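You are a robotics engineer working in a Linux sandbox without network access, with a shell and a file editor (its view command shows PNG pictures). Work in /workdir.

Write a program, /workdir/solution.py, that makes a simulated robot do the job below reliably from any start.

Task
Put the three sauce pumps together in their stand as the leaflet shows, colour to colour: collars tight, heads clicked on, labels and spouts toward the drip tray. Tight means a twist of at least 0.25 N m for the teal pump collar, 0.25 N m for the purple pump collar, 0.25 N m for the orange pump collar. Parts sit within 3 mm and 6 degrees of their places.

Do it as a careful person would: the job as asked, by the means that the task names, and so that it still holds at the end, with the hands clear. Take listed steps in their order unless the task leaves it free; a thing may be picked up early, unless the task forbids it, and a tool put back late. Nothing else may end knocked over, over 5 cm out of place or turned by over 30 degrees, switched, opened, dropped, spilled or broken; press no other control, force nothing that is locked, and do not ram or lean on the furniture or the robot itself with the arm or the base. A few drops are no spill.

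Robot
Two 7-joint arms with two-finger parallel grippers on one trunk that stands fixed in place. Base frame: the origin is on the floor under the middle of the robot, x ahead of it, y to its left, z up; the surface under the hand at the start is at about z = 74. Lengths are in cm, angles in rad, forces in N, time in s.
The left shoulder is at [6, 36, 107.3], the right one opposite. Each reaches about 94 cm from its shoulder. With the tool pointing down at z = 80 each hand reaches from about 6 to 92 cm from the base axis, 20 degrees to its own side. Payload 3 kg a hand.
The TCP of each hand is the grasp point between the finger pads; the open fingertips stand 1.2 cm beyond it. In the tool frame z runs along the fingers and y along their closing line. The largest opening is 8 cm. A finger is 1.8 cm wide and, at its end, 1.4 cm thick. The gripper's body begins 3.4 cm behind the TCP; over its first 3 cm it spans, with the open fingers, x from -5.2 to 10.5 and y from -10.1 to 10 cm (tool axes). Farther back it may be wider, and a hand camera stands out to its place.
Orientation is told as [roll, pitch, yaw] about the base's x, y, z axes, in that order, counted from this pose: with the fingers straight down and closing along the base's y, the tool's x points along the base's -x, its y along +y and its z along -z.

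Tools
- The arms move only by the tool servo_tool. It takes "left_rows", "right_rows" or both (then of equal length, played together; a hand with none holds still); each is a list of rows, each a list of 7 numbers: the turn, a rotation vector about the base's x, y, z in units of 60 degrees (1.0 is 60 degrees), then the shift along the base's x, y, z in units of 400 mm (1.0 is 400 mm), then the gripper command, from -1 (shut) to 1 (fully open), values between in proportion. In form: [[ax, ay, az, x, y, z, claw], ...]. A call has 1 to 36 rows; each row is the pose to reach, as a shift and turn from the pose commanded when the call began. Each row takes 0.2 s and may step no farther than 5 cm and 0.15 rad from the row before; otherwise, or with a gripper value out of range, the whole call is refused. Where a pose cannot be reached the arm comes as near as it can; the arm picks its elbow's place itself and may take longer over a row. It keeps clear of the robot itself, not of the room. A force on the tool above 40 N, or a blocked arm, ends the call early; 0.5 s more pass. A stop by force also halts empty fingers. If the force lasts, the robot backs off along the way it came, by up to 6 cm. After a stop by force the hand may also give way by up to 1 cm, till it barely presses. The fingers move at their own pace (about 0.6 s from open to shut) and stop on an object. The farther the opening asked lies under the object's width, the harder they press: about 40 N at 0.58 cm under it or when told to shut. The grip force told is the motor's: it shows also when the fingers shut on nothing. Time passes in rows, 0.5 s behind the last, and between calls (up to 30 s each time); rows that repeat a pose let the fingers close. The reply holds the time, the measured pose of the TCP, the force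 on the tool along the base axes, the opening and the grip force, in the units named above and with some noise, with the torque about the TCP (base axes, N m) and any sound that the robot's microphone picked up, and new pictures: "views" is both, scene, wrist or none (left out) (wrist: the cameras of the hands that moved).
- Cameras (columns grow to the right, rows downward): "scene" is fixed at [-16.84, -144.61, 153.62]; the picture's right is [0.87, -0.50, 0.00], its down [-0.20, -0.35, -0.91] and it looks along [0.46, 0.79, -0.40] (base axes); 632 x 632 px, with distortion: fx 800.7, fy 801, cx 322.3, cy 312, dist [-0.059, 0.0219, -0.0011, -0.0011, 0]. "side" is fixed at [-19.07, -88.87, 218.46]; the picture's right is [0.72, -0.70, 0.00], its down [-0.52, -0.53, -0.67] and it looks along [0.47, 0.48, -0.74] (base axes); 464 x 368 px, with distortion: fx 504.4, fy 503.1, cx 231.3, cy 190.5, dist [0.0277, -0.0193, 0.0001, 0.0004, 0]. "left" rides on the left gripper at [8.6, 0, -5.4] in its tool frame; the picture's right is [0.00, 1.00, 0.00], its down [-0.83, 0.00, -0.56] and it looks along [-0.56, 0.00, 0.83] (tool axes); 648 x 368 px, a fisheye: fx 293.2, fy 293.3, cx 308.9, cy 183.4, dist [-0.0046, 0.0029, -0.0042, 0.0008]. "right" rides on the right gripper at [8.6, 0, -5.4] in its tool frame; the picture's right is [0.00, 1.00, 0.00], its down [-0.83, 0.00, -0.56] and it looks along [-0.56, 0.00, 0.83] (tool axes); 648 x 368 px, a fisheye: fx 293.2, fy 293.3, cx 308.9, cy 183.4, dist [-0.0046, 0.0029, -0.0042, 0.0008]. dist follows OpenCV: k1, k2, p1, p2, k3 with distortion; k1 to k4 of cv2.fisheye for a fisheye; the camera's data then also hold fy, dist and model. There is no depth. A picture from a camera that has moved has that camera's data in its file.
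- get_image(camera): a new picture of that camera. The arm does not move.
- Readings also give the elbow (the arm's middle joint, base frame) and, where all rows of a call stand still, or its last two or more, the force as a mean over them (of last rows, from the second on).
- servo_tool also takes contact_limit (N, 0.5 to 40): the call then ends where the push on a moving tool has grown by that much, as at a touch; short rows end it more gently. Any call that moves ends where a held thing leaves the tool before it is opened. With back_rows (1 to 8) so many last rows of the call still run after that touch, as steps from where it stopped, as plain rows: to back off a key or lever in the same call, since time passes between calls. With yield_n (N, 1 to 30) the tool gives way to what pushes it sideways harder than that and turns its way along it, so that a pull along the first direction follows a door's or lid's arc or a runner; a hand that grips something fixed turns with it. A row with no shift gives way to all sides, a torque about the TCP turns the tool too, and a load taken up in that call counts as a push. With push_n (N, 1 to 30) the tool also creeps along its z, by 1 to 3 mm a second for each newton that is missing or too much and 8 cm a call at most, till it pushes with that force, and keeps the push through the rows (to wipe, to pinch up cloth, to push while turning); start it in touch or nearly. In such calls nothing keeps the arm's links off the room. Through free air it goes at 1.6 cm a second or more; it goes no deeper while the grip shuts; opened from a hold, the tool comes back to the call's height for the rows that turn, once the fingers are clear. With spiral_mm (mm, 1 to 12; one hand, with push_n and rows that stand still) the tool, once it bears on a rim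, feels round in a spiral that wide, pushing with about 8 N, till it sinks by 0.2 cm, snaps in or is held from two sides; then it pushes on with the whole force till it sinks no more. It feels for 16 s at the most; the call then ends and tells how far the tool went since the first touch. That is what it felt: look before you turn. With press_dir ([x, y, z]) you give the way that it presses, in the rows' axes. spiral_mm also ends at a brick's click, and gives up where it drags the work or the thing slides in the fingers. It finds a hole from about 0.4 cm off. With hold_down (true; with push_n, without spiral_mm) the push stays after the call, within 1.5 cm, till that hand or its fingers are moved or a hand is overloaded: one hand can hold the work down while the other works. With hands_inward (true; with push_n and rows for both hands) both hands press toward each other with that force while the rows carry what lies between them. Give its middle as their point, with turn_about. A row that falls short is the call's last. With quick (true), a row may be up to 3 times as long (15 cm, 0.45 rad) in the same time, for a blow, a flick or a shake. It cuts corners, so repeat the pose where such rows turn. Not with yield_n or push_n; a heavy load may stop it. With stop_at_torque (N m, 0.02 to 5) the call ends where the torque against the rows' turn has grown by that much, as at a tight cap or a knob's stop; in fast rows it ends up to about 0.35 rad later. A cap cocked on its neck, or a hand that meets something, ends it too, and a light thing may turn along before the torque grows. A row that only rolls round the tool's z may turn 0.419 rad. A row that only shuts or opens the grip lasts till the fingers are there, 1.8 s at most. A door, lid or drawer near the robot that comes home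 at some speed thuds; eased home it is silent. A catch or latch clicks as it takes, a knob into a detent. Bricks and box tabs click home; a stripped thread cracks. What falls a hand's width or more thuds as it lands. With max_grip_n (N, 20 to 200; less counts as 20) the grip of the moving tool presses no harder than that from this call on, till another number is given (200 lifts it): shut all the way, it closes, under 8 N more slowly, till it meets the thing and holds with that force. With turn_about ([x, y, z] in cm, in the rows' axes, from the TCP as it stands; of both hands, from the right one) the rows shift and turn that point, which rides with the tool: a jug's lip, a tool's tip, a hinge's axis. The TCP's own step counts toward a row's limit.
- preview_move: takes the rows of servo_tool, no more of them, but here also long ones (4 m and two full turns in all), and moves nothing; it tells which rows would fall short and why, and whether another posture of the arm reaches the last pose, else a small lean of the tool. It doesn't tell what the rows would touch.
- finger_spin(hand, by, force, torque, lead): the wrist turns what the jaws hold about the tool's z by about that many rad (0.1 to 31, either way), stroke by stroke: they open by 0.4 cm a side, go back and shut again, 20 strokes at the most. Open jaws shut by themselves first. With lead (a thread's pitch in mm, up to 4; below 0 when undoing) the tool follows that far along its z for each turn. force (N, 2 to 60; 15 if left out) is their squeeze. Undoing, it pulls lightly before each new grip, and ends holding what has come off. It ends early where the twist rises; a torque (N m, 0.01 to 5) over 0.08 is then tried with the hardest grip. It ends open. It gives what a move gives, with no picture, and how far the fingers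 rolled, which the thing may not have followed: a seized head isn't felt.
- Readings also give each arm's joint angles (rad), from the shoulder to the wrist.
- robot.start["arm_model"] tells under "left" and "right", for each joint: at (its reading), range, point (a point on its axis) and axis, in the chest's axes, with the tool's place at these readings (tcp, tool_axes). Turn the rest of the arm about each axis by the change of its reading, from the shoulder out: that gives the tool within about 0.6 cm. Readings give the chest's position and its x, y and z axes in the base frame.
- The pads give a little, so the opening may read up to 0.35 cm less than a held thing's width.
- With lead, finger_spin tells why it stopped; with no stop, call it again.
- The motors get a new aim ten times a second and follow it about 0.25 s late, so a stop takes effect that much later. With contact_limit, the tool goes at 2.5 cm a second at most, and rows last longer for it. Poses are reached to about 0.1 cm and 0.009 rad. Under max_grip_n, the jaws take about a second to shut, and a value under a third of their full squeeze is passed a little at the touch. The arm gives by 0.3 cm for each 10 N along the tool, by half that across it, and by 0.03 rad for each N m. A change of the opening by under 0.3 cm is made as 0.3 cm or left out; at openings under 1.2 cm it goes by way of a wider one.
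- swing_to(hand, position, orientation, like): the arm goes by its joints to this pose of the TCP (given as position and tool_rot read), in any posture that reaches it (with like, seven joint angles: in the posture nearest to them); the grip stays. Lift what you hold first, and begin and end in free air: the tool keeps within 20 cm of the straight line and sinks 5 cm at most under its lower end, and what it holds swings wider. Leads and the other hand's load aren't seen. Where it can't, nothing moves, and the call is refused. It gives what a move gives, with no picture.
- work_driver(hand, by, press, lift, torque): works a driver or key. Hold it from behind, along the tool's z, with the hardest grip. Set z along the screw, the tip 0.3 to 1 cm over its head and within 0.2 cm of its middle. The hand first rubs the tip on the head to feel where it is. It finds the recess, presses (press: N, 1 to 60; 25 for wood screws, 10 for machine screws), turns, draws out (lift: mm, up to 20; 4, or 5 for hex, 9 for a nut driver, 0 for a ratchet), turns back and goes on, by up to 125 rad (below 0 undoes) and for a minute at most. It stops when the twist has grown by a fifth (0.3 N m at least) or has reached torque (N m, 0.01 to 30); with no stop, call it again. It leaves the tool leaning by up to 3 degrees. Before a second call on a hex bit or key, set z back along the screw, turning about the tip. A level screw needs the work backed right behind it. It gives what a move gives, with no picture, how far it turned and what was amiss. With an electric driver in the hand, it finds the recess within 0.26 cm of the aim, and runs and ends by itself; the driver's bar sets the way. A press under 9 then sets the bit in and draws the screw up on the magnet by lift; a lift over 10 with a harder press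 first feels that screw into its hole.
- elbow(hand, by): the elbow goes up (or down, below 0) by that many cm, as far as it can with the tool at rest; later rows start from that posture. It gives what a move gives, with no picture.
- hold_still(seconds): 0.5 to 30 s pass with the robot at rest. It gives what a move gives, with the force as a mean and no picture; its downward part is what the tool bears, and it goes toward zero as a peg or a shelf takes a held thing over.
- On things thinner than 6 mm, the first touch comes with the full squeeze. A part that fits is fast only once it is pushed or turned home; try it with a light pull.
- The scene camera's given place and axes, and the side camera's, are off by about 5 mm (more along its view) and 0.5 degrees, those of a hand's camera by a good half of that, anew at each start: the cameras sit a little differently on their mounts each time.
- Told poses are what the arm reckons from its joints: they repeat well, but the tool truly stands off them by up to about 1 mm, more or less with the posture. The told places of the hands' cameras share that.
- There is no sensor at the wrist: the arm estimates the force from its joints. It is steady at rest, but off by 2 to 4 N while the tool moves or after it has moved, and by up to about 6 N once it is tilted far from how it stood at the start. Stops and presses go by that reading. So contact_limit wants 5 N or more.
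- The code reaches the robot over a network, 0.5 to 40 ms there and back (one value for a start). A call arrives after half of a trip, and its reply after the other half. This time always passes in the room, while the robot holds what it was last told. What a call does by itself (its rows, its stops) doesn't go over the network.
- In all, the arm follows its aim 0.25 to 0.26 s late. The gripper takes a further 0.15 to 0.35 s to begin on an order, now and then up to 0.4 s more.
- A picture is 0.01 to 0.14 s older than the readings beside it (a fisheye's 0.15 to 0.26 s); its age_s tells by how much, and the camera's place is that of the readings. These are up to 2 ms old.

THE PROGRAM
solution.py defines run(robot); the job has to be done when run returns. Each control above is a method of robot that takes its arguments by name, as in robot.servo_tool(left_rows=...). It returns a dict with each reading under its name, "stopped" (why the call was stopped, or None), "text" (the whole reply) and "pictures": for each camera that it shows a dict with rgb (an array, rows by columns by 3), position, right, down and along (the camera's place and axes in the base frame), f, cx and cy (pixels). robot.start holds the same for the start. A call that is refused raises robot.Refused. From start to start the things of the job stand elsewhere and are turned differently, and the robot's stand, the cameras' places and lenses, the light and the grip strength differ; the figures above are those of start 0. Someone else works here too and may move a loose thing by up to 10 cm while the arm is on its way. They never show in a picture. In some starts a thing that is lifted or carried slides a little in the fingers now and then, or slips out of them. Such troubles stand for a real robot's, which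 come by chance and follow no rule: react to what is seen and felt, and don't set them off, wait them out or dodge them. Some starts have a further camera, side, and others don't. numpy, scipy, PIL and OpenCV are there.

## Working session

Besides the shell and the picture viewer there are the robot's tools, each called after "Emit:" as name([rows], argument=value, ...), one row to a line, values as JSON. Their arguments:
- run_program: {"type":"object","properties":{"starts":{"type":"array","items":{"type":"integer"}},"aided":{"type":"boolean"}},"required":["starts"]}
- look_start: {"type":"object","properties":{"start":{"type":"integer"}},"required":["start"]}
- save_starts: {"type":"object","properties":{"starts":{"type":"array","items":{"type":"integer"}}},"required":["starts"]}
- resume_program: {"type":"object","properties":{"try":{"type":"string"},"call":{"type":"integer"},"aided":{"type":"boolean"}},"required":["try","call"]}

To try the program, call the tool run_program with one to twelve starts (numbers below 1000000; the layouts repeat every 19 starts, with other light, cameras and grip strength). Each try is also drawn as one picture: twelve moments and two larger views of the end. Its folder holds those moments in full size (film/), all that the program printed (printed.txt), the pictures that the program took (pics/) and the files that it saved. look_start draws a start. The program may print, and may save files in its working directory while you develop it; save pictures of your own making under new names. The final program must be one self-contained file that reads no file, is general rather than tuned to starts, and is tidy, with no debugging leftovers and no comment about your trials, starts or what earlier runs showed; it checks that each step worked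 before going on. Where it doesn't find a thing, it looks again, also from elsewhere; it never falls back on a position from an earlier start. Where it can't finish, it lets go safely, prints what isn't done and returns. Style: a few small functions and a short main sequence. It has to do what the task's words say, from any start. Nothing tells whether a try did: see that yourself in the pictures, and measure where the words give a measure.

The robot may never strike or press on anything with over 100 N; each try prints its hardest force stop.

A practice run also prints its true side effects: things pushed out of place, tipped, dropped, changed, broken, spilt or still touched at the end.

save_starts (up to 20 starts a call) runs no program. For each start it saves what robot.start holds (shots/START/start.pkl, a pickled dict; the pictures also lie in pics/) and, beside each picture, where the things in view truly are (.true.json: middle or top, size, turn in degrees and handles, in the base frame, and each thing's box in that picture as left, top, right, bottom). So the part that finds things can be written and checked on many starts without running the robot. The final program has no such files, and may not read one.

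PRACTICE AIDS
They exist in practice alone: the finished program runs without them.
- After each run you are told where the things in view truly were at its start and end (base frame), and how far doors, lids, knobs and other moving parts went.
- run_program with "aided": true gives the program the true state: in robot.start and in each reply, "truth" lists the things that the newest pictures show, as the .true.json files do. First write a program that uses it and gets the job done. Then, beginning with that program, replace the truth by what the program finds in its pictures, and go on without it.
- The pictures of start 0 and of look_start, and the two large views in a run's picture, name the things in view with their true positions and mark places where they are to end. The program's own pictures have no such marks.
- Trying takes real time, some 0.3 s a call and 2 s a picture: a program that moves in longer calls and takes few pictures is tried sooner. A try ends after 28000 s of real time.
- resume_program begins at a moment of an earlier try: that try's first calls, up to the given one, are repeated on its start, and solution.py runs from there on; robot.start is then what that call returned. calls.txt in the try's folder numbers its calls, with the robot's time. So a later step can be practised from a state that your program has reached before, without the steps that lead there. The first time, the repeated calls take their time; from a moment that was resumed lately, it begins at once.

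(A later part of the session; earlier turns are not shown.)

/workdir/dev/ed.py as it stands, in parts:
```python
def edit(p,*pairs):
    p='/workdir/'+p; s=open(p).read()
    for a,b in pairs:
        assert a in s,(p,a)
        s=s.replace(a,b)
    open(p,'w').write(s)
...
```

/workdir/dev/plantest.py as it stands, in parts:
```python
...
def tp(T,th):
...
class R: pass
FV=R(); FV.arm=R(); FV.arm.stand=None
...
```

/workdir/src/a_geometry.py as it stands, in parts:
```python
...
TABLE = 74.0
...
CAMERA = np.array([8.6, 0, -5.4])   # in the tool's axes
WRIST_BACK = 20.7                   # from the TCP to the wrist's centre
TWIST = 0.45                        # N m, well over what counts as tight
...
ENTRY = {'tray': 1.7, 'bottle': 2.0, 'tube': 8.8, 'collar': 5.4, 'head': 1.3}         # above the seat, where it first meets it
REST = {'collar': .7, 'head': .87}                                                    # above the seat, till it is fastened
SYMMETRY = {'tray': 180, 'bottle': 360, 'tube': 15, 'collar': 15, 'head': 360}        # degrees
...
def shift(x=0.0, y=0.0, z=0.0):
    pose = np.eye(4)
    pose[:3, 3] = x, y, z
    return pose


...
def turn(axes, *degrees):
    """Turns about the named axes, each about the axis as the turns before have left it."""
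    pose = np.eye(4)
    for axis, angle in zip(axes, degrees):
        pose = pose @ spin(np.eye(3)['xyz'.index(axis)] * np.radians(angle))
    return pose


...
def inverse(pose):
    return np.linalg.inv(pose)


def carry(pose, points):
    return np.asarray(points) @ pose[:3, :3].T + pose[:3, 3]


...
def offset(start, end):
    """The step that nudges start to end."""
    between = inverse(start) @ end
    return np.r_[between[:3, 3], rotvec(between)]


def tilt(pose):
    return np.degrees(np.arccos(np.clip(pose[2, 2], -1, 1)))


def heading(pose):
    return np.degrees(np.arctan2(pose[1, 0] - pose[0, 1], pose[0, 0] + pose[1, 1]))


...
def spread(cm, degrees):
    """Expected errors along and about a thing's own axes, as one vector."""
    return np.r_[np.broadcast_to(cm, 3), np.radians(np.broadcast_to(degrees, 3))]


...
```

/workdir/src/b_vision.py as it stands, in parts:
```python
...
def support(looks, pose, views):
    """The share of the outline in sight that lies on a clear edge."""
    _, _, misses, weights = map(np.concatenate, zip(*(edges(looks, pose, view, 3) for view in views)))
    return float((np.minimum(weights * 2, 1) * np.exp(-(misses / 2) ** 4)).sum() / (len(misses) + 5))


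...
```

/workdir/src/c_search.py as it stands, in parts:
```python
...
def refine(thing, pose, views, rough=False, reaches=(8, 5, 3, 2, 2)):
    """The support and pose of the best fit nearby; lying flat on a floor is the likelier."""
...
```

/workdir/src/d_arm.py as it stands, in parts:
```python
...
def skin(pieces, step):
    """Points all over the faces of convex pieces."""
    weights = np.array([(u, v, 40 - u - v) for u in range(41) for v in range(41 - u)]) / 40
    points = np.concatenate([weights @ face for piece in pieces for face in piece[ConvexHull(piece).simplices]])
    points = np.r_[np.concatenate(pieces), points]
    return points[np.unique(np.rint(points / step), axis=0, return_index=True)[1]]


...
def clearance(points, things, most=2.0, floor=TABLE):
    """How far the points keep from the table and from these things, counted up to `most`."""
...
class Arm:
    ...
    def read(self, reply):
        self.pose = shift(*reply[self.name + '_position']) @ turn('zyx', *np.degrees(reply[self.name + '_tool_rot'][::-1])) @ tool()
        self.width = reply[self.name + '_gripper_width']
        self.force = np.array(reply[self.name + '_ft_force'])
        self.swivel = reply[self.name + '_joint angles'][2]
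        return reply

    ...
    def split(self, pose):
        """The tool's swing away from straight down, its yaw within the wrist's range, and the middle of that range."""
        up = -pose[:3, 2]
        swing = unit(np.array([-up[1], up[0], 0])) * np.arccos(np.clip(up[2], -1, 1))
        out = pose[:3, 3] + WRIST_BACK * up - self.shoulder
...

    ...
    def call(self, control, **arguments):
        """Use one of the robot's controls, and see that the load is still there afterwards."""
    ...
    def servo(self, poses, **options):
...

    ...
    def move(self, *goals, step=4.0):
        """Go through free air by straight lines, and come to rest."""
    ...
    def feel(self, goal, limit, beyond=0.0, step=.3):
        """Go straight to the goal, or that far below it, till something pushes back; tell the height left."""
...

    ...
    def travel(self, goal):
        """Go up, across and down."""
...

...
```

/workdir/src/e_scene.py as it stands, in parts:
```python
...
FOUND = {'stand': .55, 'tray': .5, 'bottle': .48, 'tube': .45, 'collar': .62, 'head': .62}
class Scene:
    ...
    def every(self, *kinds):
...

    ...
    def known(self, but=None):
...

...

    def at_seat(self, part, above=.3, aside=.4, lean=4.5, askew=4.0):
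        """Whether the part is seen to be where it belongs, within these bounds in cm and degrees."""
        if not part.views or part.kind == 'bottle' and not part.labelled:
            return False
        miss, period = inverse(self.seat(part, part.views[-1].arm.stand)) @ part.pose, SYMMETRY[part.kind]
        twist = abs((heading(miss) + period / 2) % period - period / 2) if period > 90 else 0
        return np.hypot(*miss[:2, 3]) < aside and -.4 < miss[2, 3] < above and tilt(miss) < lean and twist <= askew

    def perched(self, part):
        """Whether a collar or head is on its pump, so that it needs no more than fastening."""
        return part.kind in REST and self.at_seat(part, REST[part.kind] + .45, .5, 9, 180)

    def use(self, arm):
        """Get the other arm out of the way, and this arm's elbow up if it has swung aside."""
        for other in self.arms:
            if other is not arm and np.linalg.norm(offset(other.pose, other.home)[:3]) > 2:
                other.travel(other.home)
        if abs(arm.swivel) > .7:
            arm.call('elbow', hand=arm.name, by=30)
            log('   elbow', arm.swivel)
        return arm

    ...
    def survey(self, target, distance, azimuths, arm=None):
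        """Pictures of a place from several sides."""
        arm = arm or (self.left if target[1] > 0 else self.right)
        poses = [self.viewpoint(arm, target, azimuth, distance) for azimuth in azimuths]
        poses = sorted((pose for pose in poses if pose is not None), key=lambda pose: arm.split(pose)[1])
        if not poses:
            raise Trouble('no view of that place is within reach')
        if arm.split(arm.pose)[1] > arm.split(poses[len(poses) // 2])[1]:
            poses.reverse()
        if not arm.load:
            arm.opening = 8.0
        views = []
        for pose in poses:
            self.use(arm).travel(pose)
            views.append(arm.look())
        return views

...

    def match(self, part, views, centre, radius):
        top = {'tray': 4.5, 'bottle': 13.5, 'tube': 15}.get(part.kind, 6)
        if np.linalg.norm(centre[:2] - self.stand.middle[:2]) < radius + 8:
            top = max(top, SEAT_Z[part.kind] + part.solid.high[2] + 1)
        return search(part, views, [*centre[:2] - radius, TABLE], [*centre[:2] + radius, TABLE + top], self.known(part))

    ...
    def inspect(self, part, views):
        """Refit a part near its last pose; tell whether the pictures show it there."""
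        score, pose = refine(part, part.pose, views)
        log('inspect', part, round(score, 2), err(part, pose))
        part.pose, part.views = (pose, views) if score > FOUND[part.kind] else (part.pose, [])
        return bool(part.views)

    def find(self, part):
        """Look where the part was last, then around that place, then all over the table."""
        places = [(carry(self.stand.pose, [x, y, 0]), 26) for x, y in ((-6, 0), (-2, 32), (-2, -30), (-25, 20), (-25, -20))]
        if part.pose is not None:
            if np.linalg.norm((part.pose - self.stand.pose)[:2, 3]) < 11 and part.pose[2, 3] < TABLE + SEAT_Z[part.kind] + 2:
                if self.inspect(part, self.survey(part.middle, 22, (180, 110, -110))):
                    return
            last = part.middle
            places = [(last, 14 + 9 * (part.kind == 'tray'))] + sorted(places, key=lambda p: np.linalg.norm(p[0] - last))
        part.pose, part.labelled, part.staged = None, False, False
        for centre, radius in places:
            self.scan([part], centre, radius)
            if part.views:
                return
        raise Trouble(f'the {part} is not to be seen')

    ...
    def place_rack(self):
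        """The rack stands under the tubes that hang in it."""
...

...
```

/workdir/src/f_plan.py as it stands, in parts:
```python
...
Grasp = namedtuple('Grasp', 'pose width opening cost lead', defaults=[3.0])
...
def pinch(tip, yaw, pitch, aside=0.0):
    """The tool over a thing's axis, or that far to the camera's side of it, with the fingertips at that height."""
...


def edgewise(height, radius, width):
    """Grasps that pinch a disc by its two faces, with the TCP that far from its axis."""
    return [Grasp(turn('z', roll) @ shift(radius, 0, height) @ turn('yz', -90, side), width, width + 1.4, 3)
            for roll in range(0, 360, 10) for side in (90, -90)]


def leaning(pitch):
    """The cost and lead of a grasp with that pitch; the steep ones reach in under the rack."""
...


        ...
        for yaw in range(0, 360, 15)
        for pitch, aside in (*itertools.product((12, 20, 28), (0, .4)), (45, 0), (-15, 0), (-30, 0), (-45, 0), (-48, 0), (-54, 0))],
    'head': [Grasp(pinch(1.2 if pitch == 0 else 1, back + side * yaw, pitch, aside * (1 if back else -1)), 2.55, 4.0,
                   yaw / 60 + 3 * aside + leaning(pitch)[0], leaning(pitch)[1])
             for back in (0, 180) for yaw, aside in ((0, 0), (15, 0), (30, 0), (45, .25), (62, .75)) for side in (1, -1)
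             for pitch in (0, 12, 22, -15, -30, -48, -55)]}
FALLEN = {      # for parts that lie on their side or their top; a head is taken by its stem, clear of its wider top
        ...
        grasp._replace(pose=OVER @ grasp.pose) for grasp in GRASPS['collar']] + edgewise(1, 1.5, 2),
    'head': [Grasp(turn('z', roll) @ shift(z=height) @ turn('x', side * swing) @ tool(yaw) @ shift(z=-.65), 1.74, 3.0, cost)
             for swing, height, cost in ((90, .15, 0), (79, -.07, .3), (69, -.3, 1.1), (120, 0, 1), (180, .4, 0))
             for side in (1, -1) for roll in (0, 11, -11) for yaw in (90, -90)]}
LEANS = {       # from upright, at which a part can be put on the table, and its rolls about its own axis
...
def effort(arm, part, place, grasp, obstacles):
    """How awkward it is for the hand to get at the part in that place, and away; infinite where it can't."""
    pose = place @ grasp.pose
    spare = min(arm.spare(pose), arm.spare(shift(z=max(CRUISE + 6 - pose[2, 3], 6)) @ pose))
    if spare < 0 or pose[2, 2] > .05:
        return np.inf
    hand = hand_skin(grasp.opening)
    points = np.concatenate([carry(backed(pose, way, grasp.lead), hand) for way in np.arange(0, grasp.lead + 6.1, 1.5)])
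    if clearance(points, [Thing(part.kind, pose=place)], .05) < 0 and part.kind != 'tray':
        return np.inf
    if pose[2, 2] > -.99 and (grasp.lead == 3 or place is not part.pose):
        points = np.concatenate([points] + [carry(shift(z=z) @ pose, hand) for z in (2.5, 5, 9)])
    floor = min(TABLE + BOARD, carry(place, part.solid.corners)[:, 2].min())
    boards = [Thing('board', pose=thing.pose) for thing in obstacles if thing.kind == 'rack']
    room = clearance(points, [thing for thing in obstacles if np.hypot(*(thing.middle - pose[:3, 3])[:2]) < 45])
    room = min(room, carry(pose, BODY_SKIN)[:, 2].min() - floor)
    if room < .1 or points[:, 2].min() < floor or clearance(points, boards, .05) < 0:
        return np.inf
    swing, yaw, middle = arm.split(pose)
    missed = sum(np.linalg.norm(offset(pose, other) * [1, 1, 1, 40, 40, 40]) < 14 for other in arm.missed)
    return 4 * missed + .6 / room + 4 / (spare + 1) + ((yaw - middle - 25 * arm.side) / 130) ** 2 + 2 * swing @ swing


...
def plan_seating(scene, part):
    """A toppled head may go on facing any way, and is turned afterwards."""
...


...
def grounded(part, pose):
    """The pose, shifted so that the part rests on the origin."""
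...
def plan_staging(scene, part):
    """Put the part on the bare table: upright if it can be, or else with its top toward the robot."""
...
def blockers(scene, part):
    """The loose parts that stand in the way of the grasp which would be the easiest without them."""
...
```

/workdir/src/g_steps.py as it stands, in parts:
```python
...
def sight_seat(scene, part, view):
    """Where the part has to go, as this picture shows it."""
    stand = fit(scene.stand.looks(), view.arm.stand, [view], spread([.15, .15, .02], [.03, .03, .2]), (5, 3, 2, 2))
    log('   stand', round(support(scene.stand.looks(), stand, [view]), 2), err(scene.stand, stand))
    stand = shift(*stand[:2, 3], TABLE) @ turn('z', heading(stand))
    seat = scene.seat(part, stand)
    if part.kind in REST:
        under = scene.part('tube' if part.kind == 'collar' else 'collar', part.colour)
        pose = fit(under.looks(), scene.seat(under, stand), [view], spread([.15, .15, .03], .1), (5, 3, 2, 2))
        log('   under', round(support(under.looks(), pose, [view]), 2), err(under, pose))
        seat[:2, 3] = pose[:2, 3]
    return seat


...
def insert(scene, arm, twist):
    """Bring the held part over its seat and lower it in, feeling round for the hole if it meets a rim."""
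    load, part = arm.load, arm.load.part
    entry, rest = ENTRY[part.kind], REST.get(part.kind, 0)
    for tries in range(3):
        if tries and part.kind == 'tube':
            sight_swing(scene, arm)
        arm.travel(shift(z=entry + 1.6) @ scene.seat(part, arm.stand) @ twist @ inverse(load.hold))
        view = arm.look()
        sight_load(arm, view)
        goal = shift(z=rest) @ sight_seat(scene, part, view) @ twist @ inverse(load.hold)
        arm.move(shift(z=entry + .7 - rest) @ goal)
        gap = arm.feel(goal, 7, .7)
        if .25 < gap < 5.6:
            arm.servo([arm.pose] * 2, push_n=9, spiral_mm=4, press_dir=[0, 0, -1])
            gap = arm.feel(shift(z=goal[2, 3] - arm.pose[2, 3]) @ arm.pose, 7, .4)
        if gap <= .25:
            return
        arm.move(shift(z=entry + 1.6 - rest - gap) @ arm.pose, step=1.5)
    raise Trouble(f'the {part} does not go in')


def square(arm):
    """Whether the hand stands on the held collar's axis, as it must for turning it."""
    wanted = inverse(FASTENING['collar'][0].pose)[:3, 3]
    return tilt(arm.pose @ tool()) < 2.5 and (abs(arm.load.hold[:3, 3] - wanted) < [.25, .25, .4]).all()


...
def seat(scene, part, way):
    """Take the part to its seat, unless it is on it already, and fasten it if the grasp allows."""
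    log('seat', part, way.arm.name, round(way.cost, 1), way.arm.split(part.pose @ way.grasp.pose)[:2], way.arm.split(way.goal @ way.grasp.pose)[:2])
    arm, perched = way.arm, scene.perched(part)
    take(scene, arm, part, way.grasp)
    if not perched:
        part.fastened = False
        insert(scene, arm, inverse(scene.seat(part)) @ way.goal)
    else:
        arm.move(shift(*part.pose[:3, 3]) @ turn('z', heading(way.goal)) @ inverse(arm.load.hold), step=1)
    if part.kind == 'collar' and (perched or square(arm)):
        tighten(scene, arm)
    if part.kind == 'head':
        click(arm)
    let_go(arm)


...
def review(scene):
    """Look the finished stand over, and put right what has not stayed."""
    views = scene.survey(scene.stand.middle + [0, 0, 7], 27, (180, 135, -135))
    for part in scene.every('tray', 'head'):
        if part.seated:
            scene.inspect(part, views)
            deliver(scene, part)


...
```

```bash
cd /workdir; cat tmp/pt_a.txt tmp/pt_b.txt; for r in 125 127 128 129; do echo == $r; awk '/seat .*bottle/{on=1} on{print} /DONE.*bottle/{on=0}' runs/023_start$r/log.txt | grep -E "seat|in hand|   stand|stopped in|first touch|DONE" | sed -E 's/^ *[0-9.]+ c[0-9]+ v[0-9]+//; s/stopped in row.*//; s/in hand ([0-9.]+ [0-9.]+ [0-9.]+).*now/hand \1/; s/\(array.*//' | cut -c1-220 | grep -B3 -A2 "first touch"; done; grep -lE "elbow -?[12]\.[0-9]" runs/0*/log.txt
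```

```text
9  33s
3 early | coo stage r3.9(90/26>60/12) | early | het stage r6.8(-30/22>47/22) | boo l5.4(90/45>0/45) 33s
11 boo stage l4.1(-186/10>-75/10) 30s
0 bop stage l2.2(-17/10>-75/10) 35s
2 early | coo stage r2.3(90/28>60/0) 37s
4 cot r5.9(-43/20>45/20) 30s
== 125
    hand 0.62 0.62 0.24 [ 74.82 -12.54  84.08] yaw -0.5 tilt 1.0 ERR [-0.08 -0.14  0.08] yaw -0.5 truetilt 1
    stand 0.87 [71.91 -4.03 75.5 ] yaw -0.3 tilt 0.0 ERR [-0.09 -0.03  0.  ] yaw -0.3 truetilt 0
    feel 1.76 [ 0.7 -1.   1. ] 
       [right p=[ 74.71 -12.7   82.94] w=5.18 F=[ 2.5 -2.6  7.9]] ['the right tool went since the first touch: [-0.29, -0.14, 0.06]']
    feel 0.07 [ 2.7 -1.5  1.8] 
 DONE orange bottle [ 74.79 -12.62  80.45] yaw -1.2 tilt 1.5 ERR [-0.11 -0.12  0.05] yaw -0.2 truetilt 0
--
    hand 0.65 0.65 0.48 [75.04 -4.11 83.73] yaw -0.0 tilt 2.4 ERR [ 0.04 -0.01 -0.27] yaw -0.0 truetilt 1
    stand 0.6 [71.87 -3.91 75.5 ] yaw -0.2 tilt 0.0 ERR [-0.03  0.09 -0.  ] yaw -0.2 truetilt 0
    feel 1.43 [ 0.7  0.5 -2.1] 
       [left p=[75.1  -3.97 82.82] w=5.18 F=[0.1 1.2 0.4]] ['the left tool went since the first touch: [0.07, 0.0, -1.67]', '
 DONE purple bottle [75.01 -4.14 80.45] yaw -0.7 tilt 1.4 ERR [-0.09 -0.04  0.05] yaw -0.7 truetilt 0
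 seat teal bottle left 2.7 
    hand 0.62 0.62 0.1 [75.03  4.65 83.97] yaw -0.1 tilt 0.4 ERR [-0.07  0.15 -0.03] yaw -0.1 truetilt 1
    stand 0.6 [71.92 -3.92 75.5 ] yaw -0.2 tilt 0.0 ERR [ 0.02  0.08 -0.  ] yaw -0.2 truetilt 0
    feel 1.56 [-0.3  0.6 -0.4] 
       [left p=[74.83  4.63 82.95] w=5.18 F=[ 3.5 -4.   5.8]] ['the left tool went since the first touch: [-0.29, 0.19, 0.03]']
 DONE teal bottle [74.88  4.61 80.42] yaw -0.2 tilt 0.8 ERR [-0.02  0.11  0.02] yaw -0.2 truetilt 0
== 127
    hand 0.73 0.73 0.14 [70.07 -7.56 84.11] yaw -0.4 tilt 0.5 ERR [-0.13  0.04 -0.19] yaw -0.4 truetilt 1
    stand 0.74 [67.14  1.04 75.49] yaw -0.6 tilt 0.0 ERR [ 0.14  0.04 -0.01] yaw -0.6 truetilt 0
    feel 1.58 [ 0.2  0.  -0.1] 
       [left p=[69.66 -7.31 82.74] w=5.19 F=[ -1.6 -11.    6. ]] ['the left tool went since the first touch: [-0.51, 0.2, 0.03]']
 DONE orange bottle [70.01 -7.53 80.28] yaw -0.8 tilt 0.7 ERR [-0.09 -0.03 -0.12] yaw 0.2 truetilt 0
 seat purple bottle left 2.1 
    hand 0.46 0.46 0.1 [70.15  0.93 83.96] yaw -0.7 tilt 0.5 ERR [ 0.05 -0.07 -0.04] yaw 1.3 truetilt 0
    stand 0.57 [67.11  1.05 75.5 ] yaw -0.6 tilt 0.0 ERR [ 0.11  0.05 -0.  ] yaw -0.6 truetilt 0
    feel 1.74 [ 1.2 -1.3  0.6] 
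       [left p=[69.96  0.56 82.91] w=5.19 F=[-0.1  0.7  7.3]] ['the left tool went since the first touch: [-0.22, -0.46, 0.06]']
    feel 0.02 [ 1.1 -0.1  1. ] 
 DONE purple bottle [70.1   0.71 80.4 ] yaw -2.2 tilt 0.9 ERR [ 0.1  -0.19 -0.  ] yaw -1.2 truetilt 0
== 128
    hand 0.9 0.9 0.14 [70.16 -9.11 83.94] yaw 0.1 tilt 0.5 ERR [ 0.06 -0.01 -0.06] yaw 0.1 truetilt 0
    stand 0.7 [67.14 -8.97 75.51] yaw -0.2 tilt 0.0 ERR [0.14 0.03 0.01] yaw -0.2 truetilt 0
    feel 1.67 [-0.1 -1.  -2.1] 
       [left p=[69.87 -8.92 82.98] w=5.16 F=[ 0.1 -1.1 -0.2]] ['the left tool went since the first touch: [-0.31, 0.02, 0.08]', '
 DONE purple bottle [70.18 -9.02 80.44] yaw -0.1 tilt 1.2 ERR [-0.02 -0.02  0.04] yaw -0.1 truetilt 0
 seat teal bottle left 2.4 
== 129
    hand 0.66 0.66 0.12 [70.14 14.49 83.99] yaw 0.5 tilt 0.4 ERR [-0.16 -0.11 -0.01] yaw 0.5 truetilt 0
    stand 0.72 [67.04  5.94 75.5 ] yaw -0.0 tilt 0.0 ERR [ 0.04 -0.06  0.  ] yaw -0.0 truetilt 0
    feel 1.1 [-0.2  1.6 -2.2] 
       [left p=[69.88 14.82 82.98] w=5.2 F=[ -5.4 -11.2   6.9]] ['the left tool went since the first touch: [-0.14, 0.34, 0.07]']
    feel 0.07 [-0.1  0.1 -0.2] 
 DONE teal bottle [70.02 14.44 80.49] yaw 0.1 tilt 0.9 ERR [-0.08 -0.06  0.09] yaw 0.1 truetilt 0
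runs/020_start77/log.txt
runs/020_start83/log.txt
runs/022_start106/log.txt
runs/023_start115/log.txt
runs/023_start117/log.txt
runs/023_start124/log.txt
runs/023_start130/log.txt
```

```bash
cd /workdir; for r in 023_start115 023_start124 023_start130 020_start83; do echo == $r; grep -E "elbow -?[12]\.[0-9]" -B3 runs/$r/log.txt | cut -c1-140 | head -12; done; cat > solution.py <<'E'
import numpy as np
def show(r, tag):
    print(tag, {k: r[k] for k in ('time', 'left_position', 'left_tool_rot', 'left_joint angles', 'left_elbow', 'right_joint angles', 'stopped') if k in r})
    print('   ', [l for l in r['text'].split('\n') if not l.startswith(('time', 'left_', 'right_', 'chest'))])
def run(robot):
    show(robot.start, 'start')
    r = robot.swing_to(hand='left', position=[45, 48, 105], orientation=[0, 0, 0], like=[-.3, -.4, 0, 2.54, 0, 1, -.3])
    show(r, 'swing')
    r = robot.swing_to(hand='left', position=[45, 48, 105], orientation=[0, 0, 0], like=[-.3, -.4, 0, 2.54, 0, 1, -.3])
    show(r, 'swing again')
    r = robot.swing_to(hand='left', position=[56, 48, 105], orientation=[0, 0, 0], like=[0, 0, 0, 2.2, 0, 1, 0])
    show(r, 'swing out')
    r = robot.swing_to(hand='right', position=[45, -48, 105], orientation=[0, 0, 0], like=[0, -.4, 0, 2.54, 0, 1, 0])
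    show(r, 'swing right')
E
```

```text
== 023_start115
 660.6 c256 v81 DONE purple collar [70.04  5.8  85.41] yaw -1.0 tilt 0.2 ERR [-0.06 -0.2   0.01] yaw 0.0 truetilt 0
 660.6 c256 v81 seat teal collar right 4.6 (array([ 0.05, -0.35,  0.  ]), np.float64(7.808550754839565)) (array([ 0.25, -0.25,  0.  ]), np.f
 669.0 c258 v81       [right p=[ 44.95 -47.98 104.95] w=5.16 F=[ 0.8 -0.6 -1. ]] ['right hand out of reach, approached as far as the arm can
 669.0 c258 v81    elbow 2.424
== 023_start124
 281.4 c143 v52    confirm [0.12 0.52] 0.83
 281.4 c143 v52 TROUBLE the orange bottle is not where it was
 282.2 c144 v52       [right p=[47.95 -8.17 94.07] w=6.56 F=[0.6 0.5 1.3]] ['right hand out of reach, approached as far as the arm can: row 
 282.2 c144 v52    elbow 1.244
 286.6 c147 v53       [right p=[43.27 -4.01 95.63] w=7.96 F=[1.2 1.2 0.3]] ['right hand out of reach, approached as far as the arm can: row 
 286.6 c147 v53    elbow 1.22
== 023_start130
 295.5 c142 v52 DONE teal bottle [70.07 14.4  80.35] yaw 0.3 tilt 0.4 ERR [-0.03  0.   -0.05] yaw 0.3 truetilt 0
 295.5 c142 v52 seat orange tube right 3.4 (array([0., 0., 0.]), np.float64(33.414322187744524)) (array([ 0., -0.,  0.]), np.float64(60.0798
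 303.5 c144 v52       [right p=[ 45.05 -47.96 104.97] w=5.21 F=[-1.8 -1.  -0.4]] ['right hand out of reach, approached as far as the arm can
 303.5 c144 v52    elbow 2.475
--
 331.6 c158 v56 DONE orange tube [70.28 -2.46 83.44] yaw 30.8 tilt 0.3 ERR [0.08 0.04 0.04] yaw 0.0 truetilt 0
 331.6 c158 v56 seat purple tube right 4.2 (array([ 0.09, -0.15,  0.  ]), np.float64(30.011297363692393)) (array([ 0.12, -0.12,  0.  ]), np.
 335.6 c159 v56       [right p=[70.16 -2.56 93.94] w=2.96 F=[-0.5 -1.2 -0.2]] ['right hand out of reach, approached as far as the arm can: r
 335.6 c159 v56    elbow 2.84
--
 361.6 c174 v60 DONE purple tube [70.27  5.99 83.45] yaw -149.9 tilt 0.4 ERR [ 0.07 -0.01  0.05] yaw 0.0 truetilt 0
 361.6 c174 v60 seat teal tube right 4.7 (array([ 0.11, -0.33,  0.  ]), np.float64(18.38577301437833)) (array([ 0.25, -0.25,  0.  ]), np.flo
== 020_start83
 331.3 c151 v56    let go 0.86 [-0.04  0.01 -0.01 -0.57 -0.18  1.58] [48.07 -4.09 79.39] yaw -163.4 tilt 0.6 ERR [-0.03 -0.19 -0.01] yaw 0.6
 331.3 c151 v56 seat teal bottle left 2.4 (array([0.01, 0.  , 0.  ]), np.float64(-163.38824605288895)) (array([-0., -0.,  0.]), np.float64(-
 334.1 c152 v56       [left p=[47.58 -2.42 94.36] w=6.59 F=[-2.3  0.1  1.2]] ['left hand out of reach, approached as far as the arm can: row
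 334.1 c152 v56    elbow 1.119
```

Emit:
resume_program(try="023_start117", call=487)

```text
start 117: the program ran to its end; ended at 1299 s after 4 calls; force stops 0; side effects: none; picture: runs/025_start117/film.png
truly, at the start (base frame, cm): teal tasting bottle middle [85.4, 31.7, 80.6], turned -12.0 degrees; teal pump tube middle [82.8, -41.8, 82.8], turned 90.0 degrees; purple tasting bottle middle [73.0, 15.8, 80.6], turned -174.0 degrees; purple pump tube middle [82.8, -26.2, 82.8], turned 90.0 degrees; orange tasting bottle middle [73.6, 45.6, 76.6], turned -158.0 degrees; orange pump tube middle [82.8, -34.0, 82.8], turned 90.0 degrees; steel drip tray middle [64.3, 26.3, 76.0], turned -89.0 degrees; teal pump collar middle [73.2, -44.7, 76.2], turned -49.0 degrees; teal pump head middle [75.2, -32.4, 76.5], turned -2.0 degrees; purple pump collar middle [66.2, -47.2, 75.7], turned 73.0 degrees; purple pump head middle [65.3, -33.3, 76.5], turned 34.0 degrees; orange pump collar middle [73.2, -21.3, 76.0], turned 106.0 degrees; orange pump head middle [64.0, -41.8, 76.5], turned -90.0 degrees; grey bottle board middle [73.3, 26.4, 74.6], turned -89.0 degrees; grey parts board middle [72.3, -34.0, 79.6], turned -90.0 degrees; pump stand middle [72.0, -4.0, 75.5], turned -90.0 degrees
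truly, at the end (base frame, cm): teal tasting bottle middle [75.1, 4.5, 80.4], turned -89.0 degrees; teal pump tube middle [75.0, 4.5, 83.4], turned 106.0 degrees; purple tasting bottle middle [75.0, -4.0, 80.4], turned -91.0 degrees; purple pump tube middle [74.9, -4.0, 83.4], turned 79.0 degrees; orange tasting bottle middle [74.8, -12.5, 80.4], turned -91.0 degrees; orange pump tube middle [74.8, -12.6, 83.4], turned 84.0 degrees; steel drip tray middle [68.3, -3.9, 75.8], turned -91.0 degrees; teal pump collar middle [75.1, 4.5, 85.4], turned 123.0 degrees; teal pump head middle [48.2, -12.9, 75.0], turned 81.0 degrees; purple pump collar middle [75.0, -4.0, 85.4], turned -149.0 degrees; purple pump head middle [72.5, -4.0, 89.8], turned -90.0 degrees; orange pump collar middle [74.8, -12.5, 85.4], turned -145.0 degrees; orange pump head middle [72.5, -12.6, 89.9], turned -90.0 degrees; grey bottle board middle [73.3, 26.4, 74.6], turned -89.0 degrees; grey parts board middle [72.3, -34.0, 79.6], turned -90.0 degrees
start {'time': 1289.9, 'left_position': [44.99, 47.95, 104.94], 'left_tool_rot': [0.004, -0.002, -0.003], 'left_joint angles': [2.164, 0.503, -2.498, 2.536, 0.339, 1.042, -0.574], 'left_elbow': [4.79, 25.41, 138.21], 'right_joint angles': [-0.246, -0.403, -0.051, 2.548, -0.024, 0.993, -0.276], 'stopped': None}
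    ["right joints allow a turn about the tool's z of: [3.142, -4.189]"]
swing {'time': 1295.2, 'left_position': [45.01, 48.0, 105.0], 'left_tool_rot': [-0.002, -0.002, 0.0], 'left_joint angles': [-0.286, -0.401, -0.012, 2.546, -0.003, 0.995, -0.297], 'left_elbow': [1.39, 34.8, 139.6], 'right_joint angles': [-0.244, -0.401, -0.051, 2.548, -0.024, 0.993, -0.276], 'stopped': None}
    []
swing again {'time': 1295.9, 'left_position': [45.01, 48.0, 104.99], 'left_tool_rot': [-0.002, -0.002, 0.0], 'left_joint angles': [-0.286, -0.401, -0.012, 2.546, -0.003, 0.995, -0.297], 'left_elbow': [1.39, 34.8, 139.6], 'right_joint angles': [-0.244, -0.401, -0.051, 2.548, -0.024, 0.993, -0.276], 'stopped': None}
    []
swing out {'time': 1297.9, 'left_position': [56.02, 48.04, 105.02], 'left_tool_rot': [-0.004, 0.0, 0.0], 'left_joint angles': [-0.122, -0.075, -0.112, 2.215, -0.007, 1.004, -0.23], 'left_elbow': [11.62, 37.58, 139.4], 'right_joint angles': [-0.246, -0.401, -0.051, 2.548, -0.024, 0.993, -0.276], 'stopped': None}
    []
swing right {'time': 1298.9, 'left_position': [55.92, 48.09, 105.01], 'left_tool_rot': [-0.004, 0.0, 0.0], 'left_joint angles': [-0.124, -0.079, -0.113, 2.217, -0.007, 1.004, -0.232], 'left_elbow': [11.51, 37.6, 139.39], 'right_joint angles': [-0.079, -0.412, -0.211, 2.546, -0.101, 0.998, -0.215], 'stopped': None}
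    []
```

```bash
cd /workdir; cat tmp/pt_a.txt tmp/pt_b.txt; cp -r src src_023; python - <<'E'
exec(open('dev/ed.py').read())
edit('src/a_geometry.py',
 ("WRIST_BACK = 20.7 ","HOME_JOINTS = [-.27, -.4, 0, 2.55, 0, 1, -.28]\nWRIST_BACK = 20.7 "))
edit('src/e_scene.py',
 ('''    def at_seat(self, part, above=.3, aside=.4, lean=4.5, askew=4.0):
        """Whether the part is seen to be where it belongs, within these bounds in cm and degrees."""''',
  '''    def at_seat(self, part, above=0.0, aside=.4, lean=4.5, askew=4.0):
        """Whether the part is seen to be where it belongs, within these bounds in cm and degrees."""'''),
 ("-.4 < miss[2, 3] < above and","-.4 < miss[2, 3] < above + SNUG[part.kind] and"),
 ('''so that it needs no more than fastening."""
        return part.kind in REST and self.at_seat(part, REST[part.kind] + .45, .5, 9, 180)''',
  '''so that it needs no more than setting straight and fastening."""
        return part.kind in REST and self.at_seat(part, REST[part.kind] + .2, 3, 14, 180)'''),
 ('''and this arm's elbow up if it has swung aside."""''','''and this arm's elbow up if it has swung aside or round."""'''),
 ('''        if abs(arm.swivel) > .7:
''','''        if abs(arm.swivel) > 1.5:
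            arm.travel(arm.home)
            arm.call('swing_to', hand=arm.name, position=arm.home[:3, 3].tolist(), orientation=[0, 0, 0], like=HOME_JOINTS)
            log('   unwound', arm.swivel)
        elif abs(arm.swivel) > .7:
'''),
 ('''        if not arm.load:
            arm.opening = 8.0
        views = []
''','''        arm.opening, views = 8.0, []
'''),
 ('''    def match(self, part,''','''    def sight_stand(self, views):
        """The stand's pose in these pictures; both arms follow it if it has been pushed along."""
        was, looks = views[-1].arm.stand, self.stand.looks()
        near, far = (fit(looks, was, views, spread([cm, cm, .02], [.03, .03, 1.5 * cm]), reaches)
                     for cm, reaches in ((.15, (5, 3, 2, 2)), (.5, (12, 8, 5, 3, 2, 2))))
        score, pose = max((support(looks, near, views), near), (support(looks, far, views) - .05, far), key=first)
        pose = shift(*pose[:2, 3], TABLE) @ turn('z', heading(pose))
        log('   stand', round(score, 2), err(self.stand, pose))
        if score > FOUND['stand'] and np.hypot(*offset(was, pose)[:2]) > .17:
            log('   drift', offset(was, pose))
            for arm in self.arms:
                self.stand.pose = arm.stand = pose @ inverse(was) @ arm.stand
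        return pose

    def match(self, part,'''),
 ('''        """Refit a part near its last pose; tell whether the pictures show it there."""
        score, pose = refine(part, part.pose, views)
''','''        """Refit a part in the stand; tell whether the pictures show it there."""
        pose = fit(part.looks(), part.pose, views, spread(1, 15))
        score = support(part.looks(), pose, views)
'''),
 ('''                if self.inspect(part, self.survey(part.middle, 22, (180, 110, -110))):
''','''                views = self.survey(part.middle, 22, (180, 110, -110))
                self.sight_stand(views)
                if self.inspect(part, views):
'''))
edit('src/a_geometry.py',
 ("REST = {'collar': .7,","SNUG = {'tray': .14, 'bottle': .28, 'tube': .28, 'collar': .28, 'head': .28}          # above the seat, at which it counts as in\nREST = {'collar': .7,"))
edit('src/g_steps.py',
 ('''    stand = fit(scene.stand.looks(), view.arm.stand, [view], spread([.15, .15, .02], [.03, .03, .2]), (5, 3, 2, 2))
    log('   stand', round(support(scene.stand.looks(), stand, [view]), 2), err(scene.stand, stand))
    stand = shift(*stand[:2, 3], TABLE) @ turn('z', heading(stand))
''','''    stand = scene.sight_stand([view])
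'''),
 ('''lower it in, feeling round for the hole if it meets a rim."""''','''lower it in; if it catches, push, and then feel round for the hole."""'''),
 ('''        if .25 < gap < 5.6:
            arm.servo([arm.pose] * 2, push_n=9, spiral_mm=4, press_dir=[0, 0, -1])
            gap = arm.feel(shift(z=goal[2, 3] - arm.pose[2, 3]) @ arm.pose, 7, .4)
        if gap <= .25:
''','''        for means in ({}, {'spiral_mm': 4}):
            if SNUG[part.kind] < gap < 5.6:
                arm.servo([arm.pose] * 10, push_n=9, press_dir=[0, 0, -1], **means)
                gap = arm.feel(shift(z=goal[2, 3] - arm.pose[2, 3]) @ arm.pose, 7, .4)
        if gap <= SNUG[part.kind]:
'''),
 ('''    else:
        arm.move(shift(*part.pose[:3, 3]) @ turn('z', heading(way.goal)) @ inverse(arm.load.hold), step=1)
''','''    else:
        straighten(scene, arm, heading(way.goal))
'''),
 ('''def square(arm):''','''def straighten(scene, arm, yaw):
    """Turn a held part that is on its pump, and set the pump upright in its pocket if it leans."""
    load = arm.load
    place = load.part.pose if scene.at_seat(load.part, 2, .4, 14, 180, load.view) else scene.seat(load.part, arm.stand)
    arm.move(shift(*place[:2, 3], load.part.pose[2, 3]) @ turn('z', yaw) @ inverse(load.hold), step=.5)


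def square(arm):'''),
 ('''    for part in scene.every('tray', 'head'):
        if part.seated:''','''    scene.sight_stand(views)
    for part in scene.every('head'):
        if part.seated:'''))
edit('src/f_plan.py',
 ('''(-48, 0), (-54, 0))],
''','''(-48, 0), (-54, 0))] + [
        Grasp(pinch(1.35, yaw, 0), 3.9, 5.2, 1.5) for yaw in range(0, 360, 15)],
'''),
 ('''    'head': [Grasp(pinch(1.2 if pitch == 0 else 1, back + side * yaw, pitch, aside * (1 if back else -1)), 2.55, 4.0,
                   yaw / 60 + 3 * aside + leaning(pitch)[0], leaning(pitch)[1])''',
  '''    'head': [Grasp(pinch(tip, back + side * yaw, pitch, aside * (1 if back else -1)), 2.55, 4.0,
                   yaw / 60 + 3 * aside + (tip > 1.2) + leaning(pitch)[0], leaning(pitch)[1])'''),
 ("             for pitch in (0, 12, 22, -15, -30, -48, -55)]}","             for pitch, tip in ((0, 1.2), *itertools.product((12, 22, -15, -30, -48, -55), [1]), (0, 1.4), (14, 1.35), (-14, 1.35))]}"),
 ('''(120, 0, 1), (180, .4, 0))
             for side in (1, -1) for roll in (0, 11, -11) for yaw in (90, -90)]}''',
  '''(120, 0, 1), (140, .1, 2), (180, .4, 0))
             for side in (1, -1) for roll in (0, 11, -11) for yaw in (90, -90)] + edgewise(1.3, .3, 2.6) + edgewise(1.3, .65, 2.6)}'''),
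 ("    missed = sum(np.linalg.norm(offset(pose, other) * [1, 1, 1, 40, 40, 40]) < 14 for other in arm.missed)\n    return 4 * missed",
  "    missed = sum(1 + 2 * (np.linalg.norm(offset(pose, other)[3:]) < .35) for other in arm.missed if np.hypot(*(pose - other)[:2, 3]) < 7)\n    return 1.5 * missed"),
 ("width, width + 1.4, 3)","width, width + 1.4, 3, 5.0)"))
E
grep -n "at_seat" src/*.py
```

```text
9  33s
3 early | coo stage r3.9(90/26>60/12) | early | het stage r6.8(-30/22>47/22) | boo l5.4(90/45>0/45) 33s
11 boo stage l4.1(-186/10>-75/10) 30s
1 early | coo NOSTAGE | coo NOSTAGE | coo FAIL 30s
6 early | coo NOSTAGE | early | het NOSTAGE | boo l6.4(-90/25>-180/65) | coo NOSTAGE | coo FAIL | het NOSTAGE | het FAIL 25s
7 bop stage l4.4(90/45>-75/45) | bot stage l3.0(-90/17>-75/45) 33s
17 coo r5.6(-48/20>45/20) 33s
13 early | coo stage r2.1(90/27>60/0) 33s
15  30s
18  29s
0 bop stage l2.2(-17/10>-75/10) 35s
2 early | coo stage r2.3(90/28>60/0) 37s
4 cot r5.9(-43/20>45/20) 30s
5 boo stage l2.2(-6/0>-75/0) 33s
8 early | coo stage r2.7(90/33>60/0) 38s
10 tr  stage l4.0(-83/0>-90/0) | early | coo stage r2.7(105/27>60/0) 28s
12 cot r5.5(3/20>45/20) 30s
14 boo stage l1.8(-6/0>-75/0) 29s
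16 coo r5.7(31/28>45/28) 29s
src/e_scene.py:30:    def at_seat(self, part, above=0.0, aside=.4, lean=4.5, askew=4.0):
src/e_scene.py:40:        return part.kind in REST and self.at_seat(part, REST[part.kind] + .2, 3, 14, 180)
src/g_steps.py:148:    place = load.part.pose if scene.at_seat(load.part, 2, .4, 14, 180, load.view) else scene.seat(load.part, arm.stand)
src/g_steps.py:268:        part.seated = scene.at_seat(part) and (part.fastened or part.kind not in REST)
```

```bash
cd /workdir; export OMP_NUM_THREADS=1 OPENBLAS_NUM_THREADS=1; python - <<'E'
exec(open('dev/ed.py').read())
edit('src/g_steps.py',
 ('''    load = arm.load
    place = load.part.pose if scene.at_seat(load.part, 2, .4, 14, 180, load.view) else scene.seat(load.part, arm.stand)
    arm.move(shift(*place[:2, 3], load.part.pose[2, 3]) @ turn('z', yaw) @ inverse(load.hold), step=.5)
''','''    now, wanted = arm.load.part.pose, scene.seat(arm.load.part, arm.stand)
    place = wanted if np.hypot(*(now - wanted)[:2, 3]) > .4 else now
    arm.move(shift(*place[:2, 3], now[2, 3]) @ turn('z', yaw) @ inverse(arm.load.hold), step=1)
    arm.feel(arm.pose, 7, .6)
'''))
edit('src/f_plan.py',("width + 1.4, 3, 5.0)","width + 1.4, 3, 7.0)"),
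 ("shift(z=-.65), 1.74, 3.0, cost)","shift(z=-.65), 1.74, 3.0, cost,\n                   7.0 if swing == 140 else 3.0)"))
E
cat > dev/movetest.py <<'E'
# a head or collar shifted anywhere on the parts board, with the earlier steps done
import sys; A=sys.argv[1:]; sys.argv=[sys.argv[0],'[]']
exec(open('/workdir/dev/plantest.py').read())
rng=np.random.default_rng(int(A[2]) if len(A)>2 else 1); bad=0; n=0
for kind,lean,xs,ys in eval(A[0]):
  for trial in range(int(A[1])):
    s=int(rng.choice([0,5,15,18,12,14,11])); colour=COLOURS[rng.integers(3)]
    T=pickle.load(open(f'/workdir/data/truth{s}.pkl','rb')); r=R(); r.start=pickle.load(open(f'/workdir/shots/{s}/start.pkl','rb'))
    sc=Scene(r)
    for b,c in zip(sc.every('bottle'),COLOURS): b.colour=c
    for th in [sc.stand]+sc.parts: th.pose=tp(T,th); th.views=[FV]
    sc.leaflet.pose=sc.stand.pose; sc.place_rack(); part=sc.part(kind,colour)
    for p in sc.parts:
        if p is part: break
        p.pose=sc.seat(p); p.seated=True
    for p in sc.every(kind):
        if p is not part and POCKET_Y[p.colour]<POCKET_Y[colour]: p.pose=sc.seat(p); p.seated=True
        elif p is not part: p.pose=tp(T,p)
    while True:
        xy=carry(sc.stand.pose,[rng.uniform(*xs),rng.uniform(*ys),0])
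        part.pose=shift(*xy[:2],TABLE+BOARD)@grounded(part,turn('zyz',rng.uniform(0,360),-lean,rng.choice([90,270]) if lean>45 else 0))
        if clearance(carry(part.pose,skin(part.solid.pieces,1))+[0,0,.3],sc.known(part))>.25: break
    out=[f'{kind} {lean} L{s} {colour[0]} S{sc.stand.pose[:2,3].round()} {(part.pose[:3,3]-sc.stand.pose[:3,3])[:2].round()} spout {np.degrees(np.arctan2(-part.pose[1,0],-part.pose[0,0])):.0f} axis {np.degrees(np.arctan2(part.pose[1,2],part.pose[0,2])):.0f}']; t0=time.time()
    def desc(w):
        a=w.arm; p0=a.split(part.pose@w.grasp.pose); p1=a.split(w.goal@w.grasp.pose)
        return f"{a.name[0]}{w.cost:.1f}w{w.grasp.width}({np.degrees(np.linalg.norm(p0[0])):.0f}>{np.degrees(np.linalg.norm(p1[0])):.0f})"
    for step in range(7):
        w=plan_seating(sc,part); d=plan_staging(sc,part) if not w or w.cost>5.5 else None
        if w and not (d and d.cost<w.cost-1.5): out.append('SEAT '+desc(w)); break
        if not d:
            B=[(o,plan_staging(sc,o)) for o in blockers(sc,part)]; B=[b for b in B if b[1]]
            if not B: out.append('FAIL'); bad+=1; break
            out.append(f'room {B[0][0]}'); B[0][0].pose=B[0][1].goal; B[0][0].staged=True; continue
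        out.append(f'stage{tilt(d.goal):.0f} '+desc(d)); part.pose=d.goal; part.staged=True
    n+=1; print(*out,f'{time.time()-t0:.0f}s',sep=' | ',flush=True)
print('failed',bad,'of',n)
E
(timeout 570 python dev/movetest.py "[('head',90,(-9,9),(-41,-18))]" 40 1 > tmp/mv_a.txt 2>&1 &); timeout 570 python dev/plantest.py '[9,1,6,3]'; timeout 300 python dev/movetest.py "[('head',0,(-2,9),(-41,-18))]" 20 2; cat tmp/mv_a.txt
```

```text
9  37s
1 early | coo stage r5.1(105/31>60/0) 45s
6 early | coo NOSTAGE | early | het NOSTAGE | boo l6.4(-90/25>-180/65) | coo NOSTAGE | coo FAIL | het NOSTAGE | het FAIL 30s
3 early | coo stage r3.9(90/26>60/12) | early | het stage r6.8(-30/22>47/22) | boo l5.4(90/45>0/45) 40s
head 0 L14 o S[67. -9.] [  3. -21.] spout -147 axis 0 | SEAT r4.4w2.55(22>22) | 1s
head 0 L15 p S[67.  6.] [  8. -36.] spout -160 axis 0 | SEAT r10.2w2.55(48>48) | 2s
head 0 L18 o S[67.  6.] [  6. -26.] spout -126 axis 0 | SEAT r8.0w2.55(30>30) | 2s
head 0 L14 p S[67. -9.] [  4. -33.] spout 48 axis 0 | SEAT r3.9w2.55(12>12) | 1s
head 0 L11 t S[72. -4.] [  6. -30.] spout -113 axis 0 | stage0 r10.1w2.55(30>30) | SEAT l2.3w2.55(0>0) | 6s
head 0 L15 p S[67.  6.] [  4. -23.] spout 99 axis 0 | SEAT r7.3w2.55(22>22) | 2s
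head 0 L11 o S[72. -4.] [  8. -32.] spout 70 axis 0 | SEAT r11.6w2.55(30>30) | 1s
head 0 L12 o S[67.  1.] [  1. -38.] spout 138 axis 0 | SEAT r1.8w2.55(0>0) | 1s
head 0 L18 t S[67.  6.] [  5. -25.] spout -34 axis 0 | stage0 r4.4w2.55(22>22) | SEAT l1.8w2.55(0>0) | 8s
head 0 L12 p S[67.  1.] [  2. -21.] spout -22 axis 0 | SEAT r3.4w2.55(0>0) | 1s
head 0 L18 t S[67.  6.] [  2. -22.] spout -1 axis 0 | stage0 r2.0w2.55(0>0) | SEAT l1.6w2.55(0>0) | 12s
head 0 L0 t S[67. -9.] [  2. -27.] spout -102 axis 0 | SEAT r5.4w2.55(22>22) | 1s
head 0 L5 o S[67. -4.] [ -4. -25.] spout -16 axis 0 | SEAT r3.1w2.55(0>0) | 2s
head 0 L5 t S[67. -4.] [  9. -32.] spout 171 axis 0 | SEAT r11.0w2.55(48>48) | 1s
head 0 L14 p S[67. -9.] [  7. -29.] spout -109 axis 0 | SEAT r15.2w2.55(48>48) | 1s
head 0 L11 o S[72. -4.] [  2. -26.] spout -139 axis 0 | SEAT r2.3w2.55(0>0) | 1s
head 0 L0 o S[67. -9.] [  5. -38.] spout -18 axis 0 | SEAT r5.4w2.55(22>22) | 1s
head 0 L18 p S[67.  6.] [  7. -30.] spout 157 axis 0 | SEAT r7.2w2.55(30>30) | 2s
head 0 L14 t S[67. -9.] [  2. -27.] spout 2 axis 0 | SEAT r2.6w2.55(0>0) | 1s
head 0 L18 t S[67.  6.] [ -2. -26.] spout 20 axis 0 | SEAT r4.3w2.55(15>15) | 2s
failed 0 of 20
head 90 L18 p S[67.  6.] [ 10. -36.] spout -108 axis 162 | FAIL | 1s
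head 90 L15 t S[67.  6.] [  5. -34.] spout 108 axis 18 | stage90 r4.8w1.74(30>30) | SEAT l7.2w1.74(11>79) | 5s
head 90 L0 o S[67. -9.] [  2. -28.] spout 29 axis -61 | stage90 r5.7w2.6(10>10) | SEAT r7.1w1.74(11>79) | 5s
head 90 L14 o S[67. -9.] [ -3. -39.] spout 55 axis -35 | stage90 r1.8w1.74(0>0) | SEAT r6.6w1.74(11>79) | 9s
head 90 L11 o S[72. -4.] [ -0. -33.] spout -32 axis -122 | stage90 r5.2w1.74(21>21) | SEAT r7.5w1.74(11>79) | 7s
head 90 L11 p S[72. -4.] [ -9. -28.] spout 10 axis 100 | stage90 r2.0w1.74(0>0) | SEAT r8.4w1.74(11>79) | 10s
head 90 L15 p S[67.  6.] [ -5. -26.] spout -143 axis 127 | stage90 r2.2w1.74(0>0) | SEAT r8.1w1.74(11>79) | 13s
head 90 L5 p S[67. -4.] [ -6. -19.] spout -87 axis 3 | stage90 r5.9w2.6(0>0) | SEAT r8.1w1.74(11>79) | 8s
head 90 L18 t S[67.  6.] [ -9. -23.] spout -24 axis 66 | stage90 r1.6w1.74(0>0) | SEAT l7.2w1.74(11>79) | 13s
head 90 L14 t S[67. -9.] [ -7. -21.] spout -21 axis -111 | stage90 r1.5w1.74(0>0) | SEAT l6.7w1.74(11>79) | 11s
head 90 L0 o S[67. -9.] [  5. -18.] spout -100 axis -10 | FAIL | 1s
head 90 L12 o S[67.  1.] [ -6. -36.] spout -40 axis 50 | stage90 r4.8w2.6(0>0) | SEAT r7.2w1.74(11>79) | 7s
head 90 L14 t S[67. -9.] [  0. -29.] spout 99 axis -171 | stage90 r1.5w1.74(0>0) | SEAT r6.8w1.74(11>79) | 9s
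head 90 L18 t S[67.  6.] [ 10. -22.] spout -131 axis 139 | FAIL | 1s
head 90 L12 o S[67.  1.] [  7. -37.] spout -151 axis 119 | FAIL | 1s
head 90 L15 o S[67.  6.] [  6. -35.] spout -135 axis -45 | FAIL | 1s
head 90 L15 o S[67.  6.] [ -5. -25.] spout -35 axis 55 | stage90 r6.1w2.6(0>0) | SEAT l7.0w1.74(11>79) | 8s
head 90 L5 p S[67. -4.] [  9. -27.] spout -158 axis 112 | FAIL | 1s
head 90 L15 t S[67.  6.] [ -3. -17.] spout 178 axis -92 | stage90 r1.7w1.74(0>0) | SEAT l6.8w1.74(11>79) | 10s
head 90 L5 o S[67. -4.] [ -5. -36.] spout -175 axis 95 | stage90 r2.0w1.74(0>0) | SEAT r6.6w1.74(11>79) | 10s
head 90 L12 t S[67.  1.] [ -1. -33.] spout 149 axis 59 | stage90 r2.8w1.74(0>0) | SEAT l7.3w1.74(11>79) | 7s
head 90 L12 p S[67.  1.] [ -1. -23.] spout -8 axis 82 | stage90 r5.3w2.6(0>0) | SEAT r8.4w1.74(11>79) | 8s
head 90 L15 o S[67.  6.] [ -4. -37.] spout -17 axis -107 | stage90 r1.6w1.74(0>0) | SEAT l7.0w1.74(11>79) | 8s
head 90 L15 o S[67.  6.] [ -4. -36.] spout 118 axis 28 | stage90 r1.6w1.74(0>0) | SEAT r6.6w1.74(11>79) | 8s
head 90 L11 t S[72. -4.] [  3. -23.] spout -55 axis 35 | stage90 r5.7w1.74(30>30) | SEAT r7.3w1.74(11>79) | 4s
head 90 L15 t S[67.  6.] [  4. -27.] spout -62 axis -152 | FAIL | 1s
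head 90 L18 p S[67.  6.] [ -4. -31.] spout -167 axis 103 | stage90 r1.9w1.74(0>0) | SEAT r8.1w1.74(11>79) | 11s
head 90 L11 o S[72. -4.] [  4. -27.] spout -36 axis -126 | stage90 r9.7w2.6(40>40) | SEAT r7.7w1.74(11>79) | 4s
head 90 L11 p S[72. -4.] [  4. -34.] spout -129 axis -39 | stage90 r11.5w1.74(50>50) | SEAT r8.4w1.74(11>79) | 4s
head 90 L5 o S[67. -4.] [ -4. -18.] spout -45 axis 45 | stage90 r1.7w1.74(0>0) | SEAT r6.5w1.74(11>79) | 6s
head 90 L14 t S[67. -9.] [  0. -31.] spout -128 axis -38 | stage90 r2.3w1.74(0>0) | SEAT r7.3w1.74(11>79) | 6s
head 90 L11 t S[72. -4.] [  6. -24.] spout 40 axis -50 | FAIL | 1s
```

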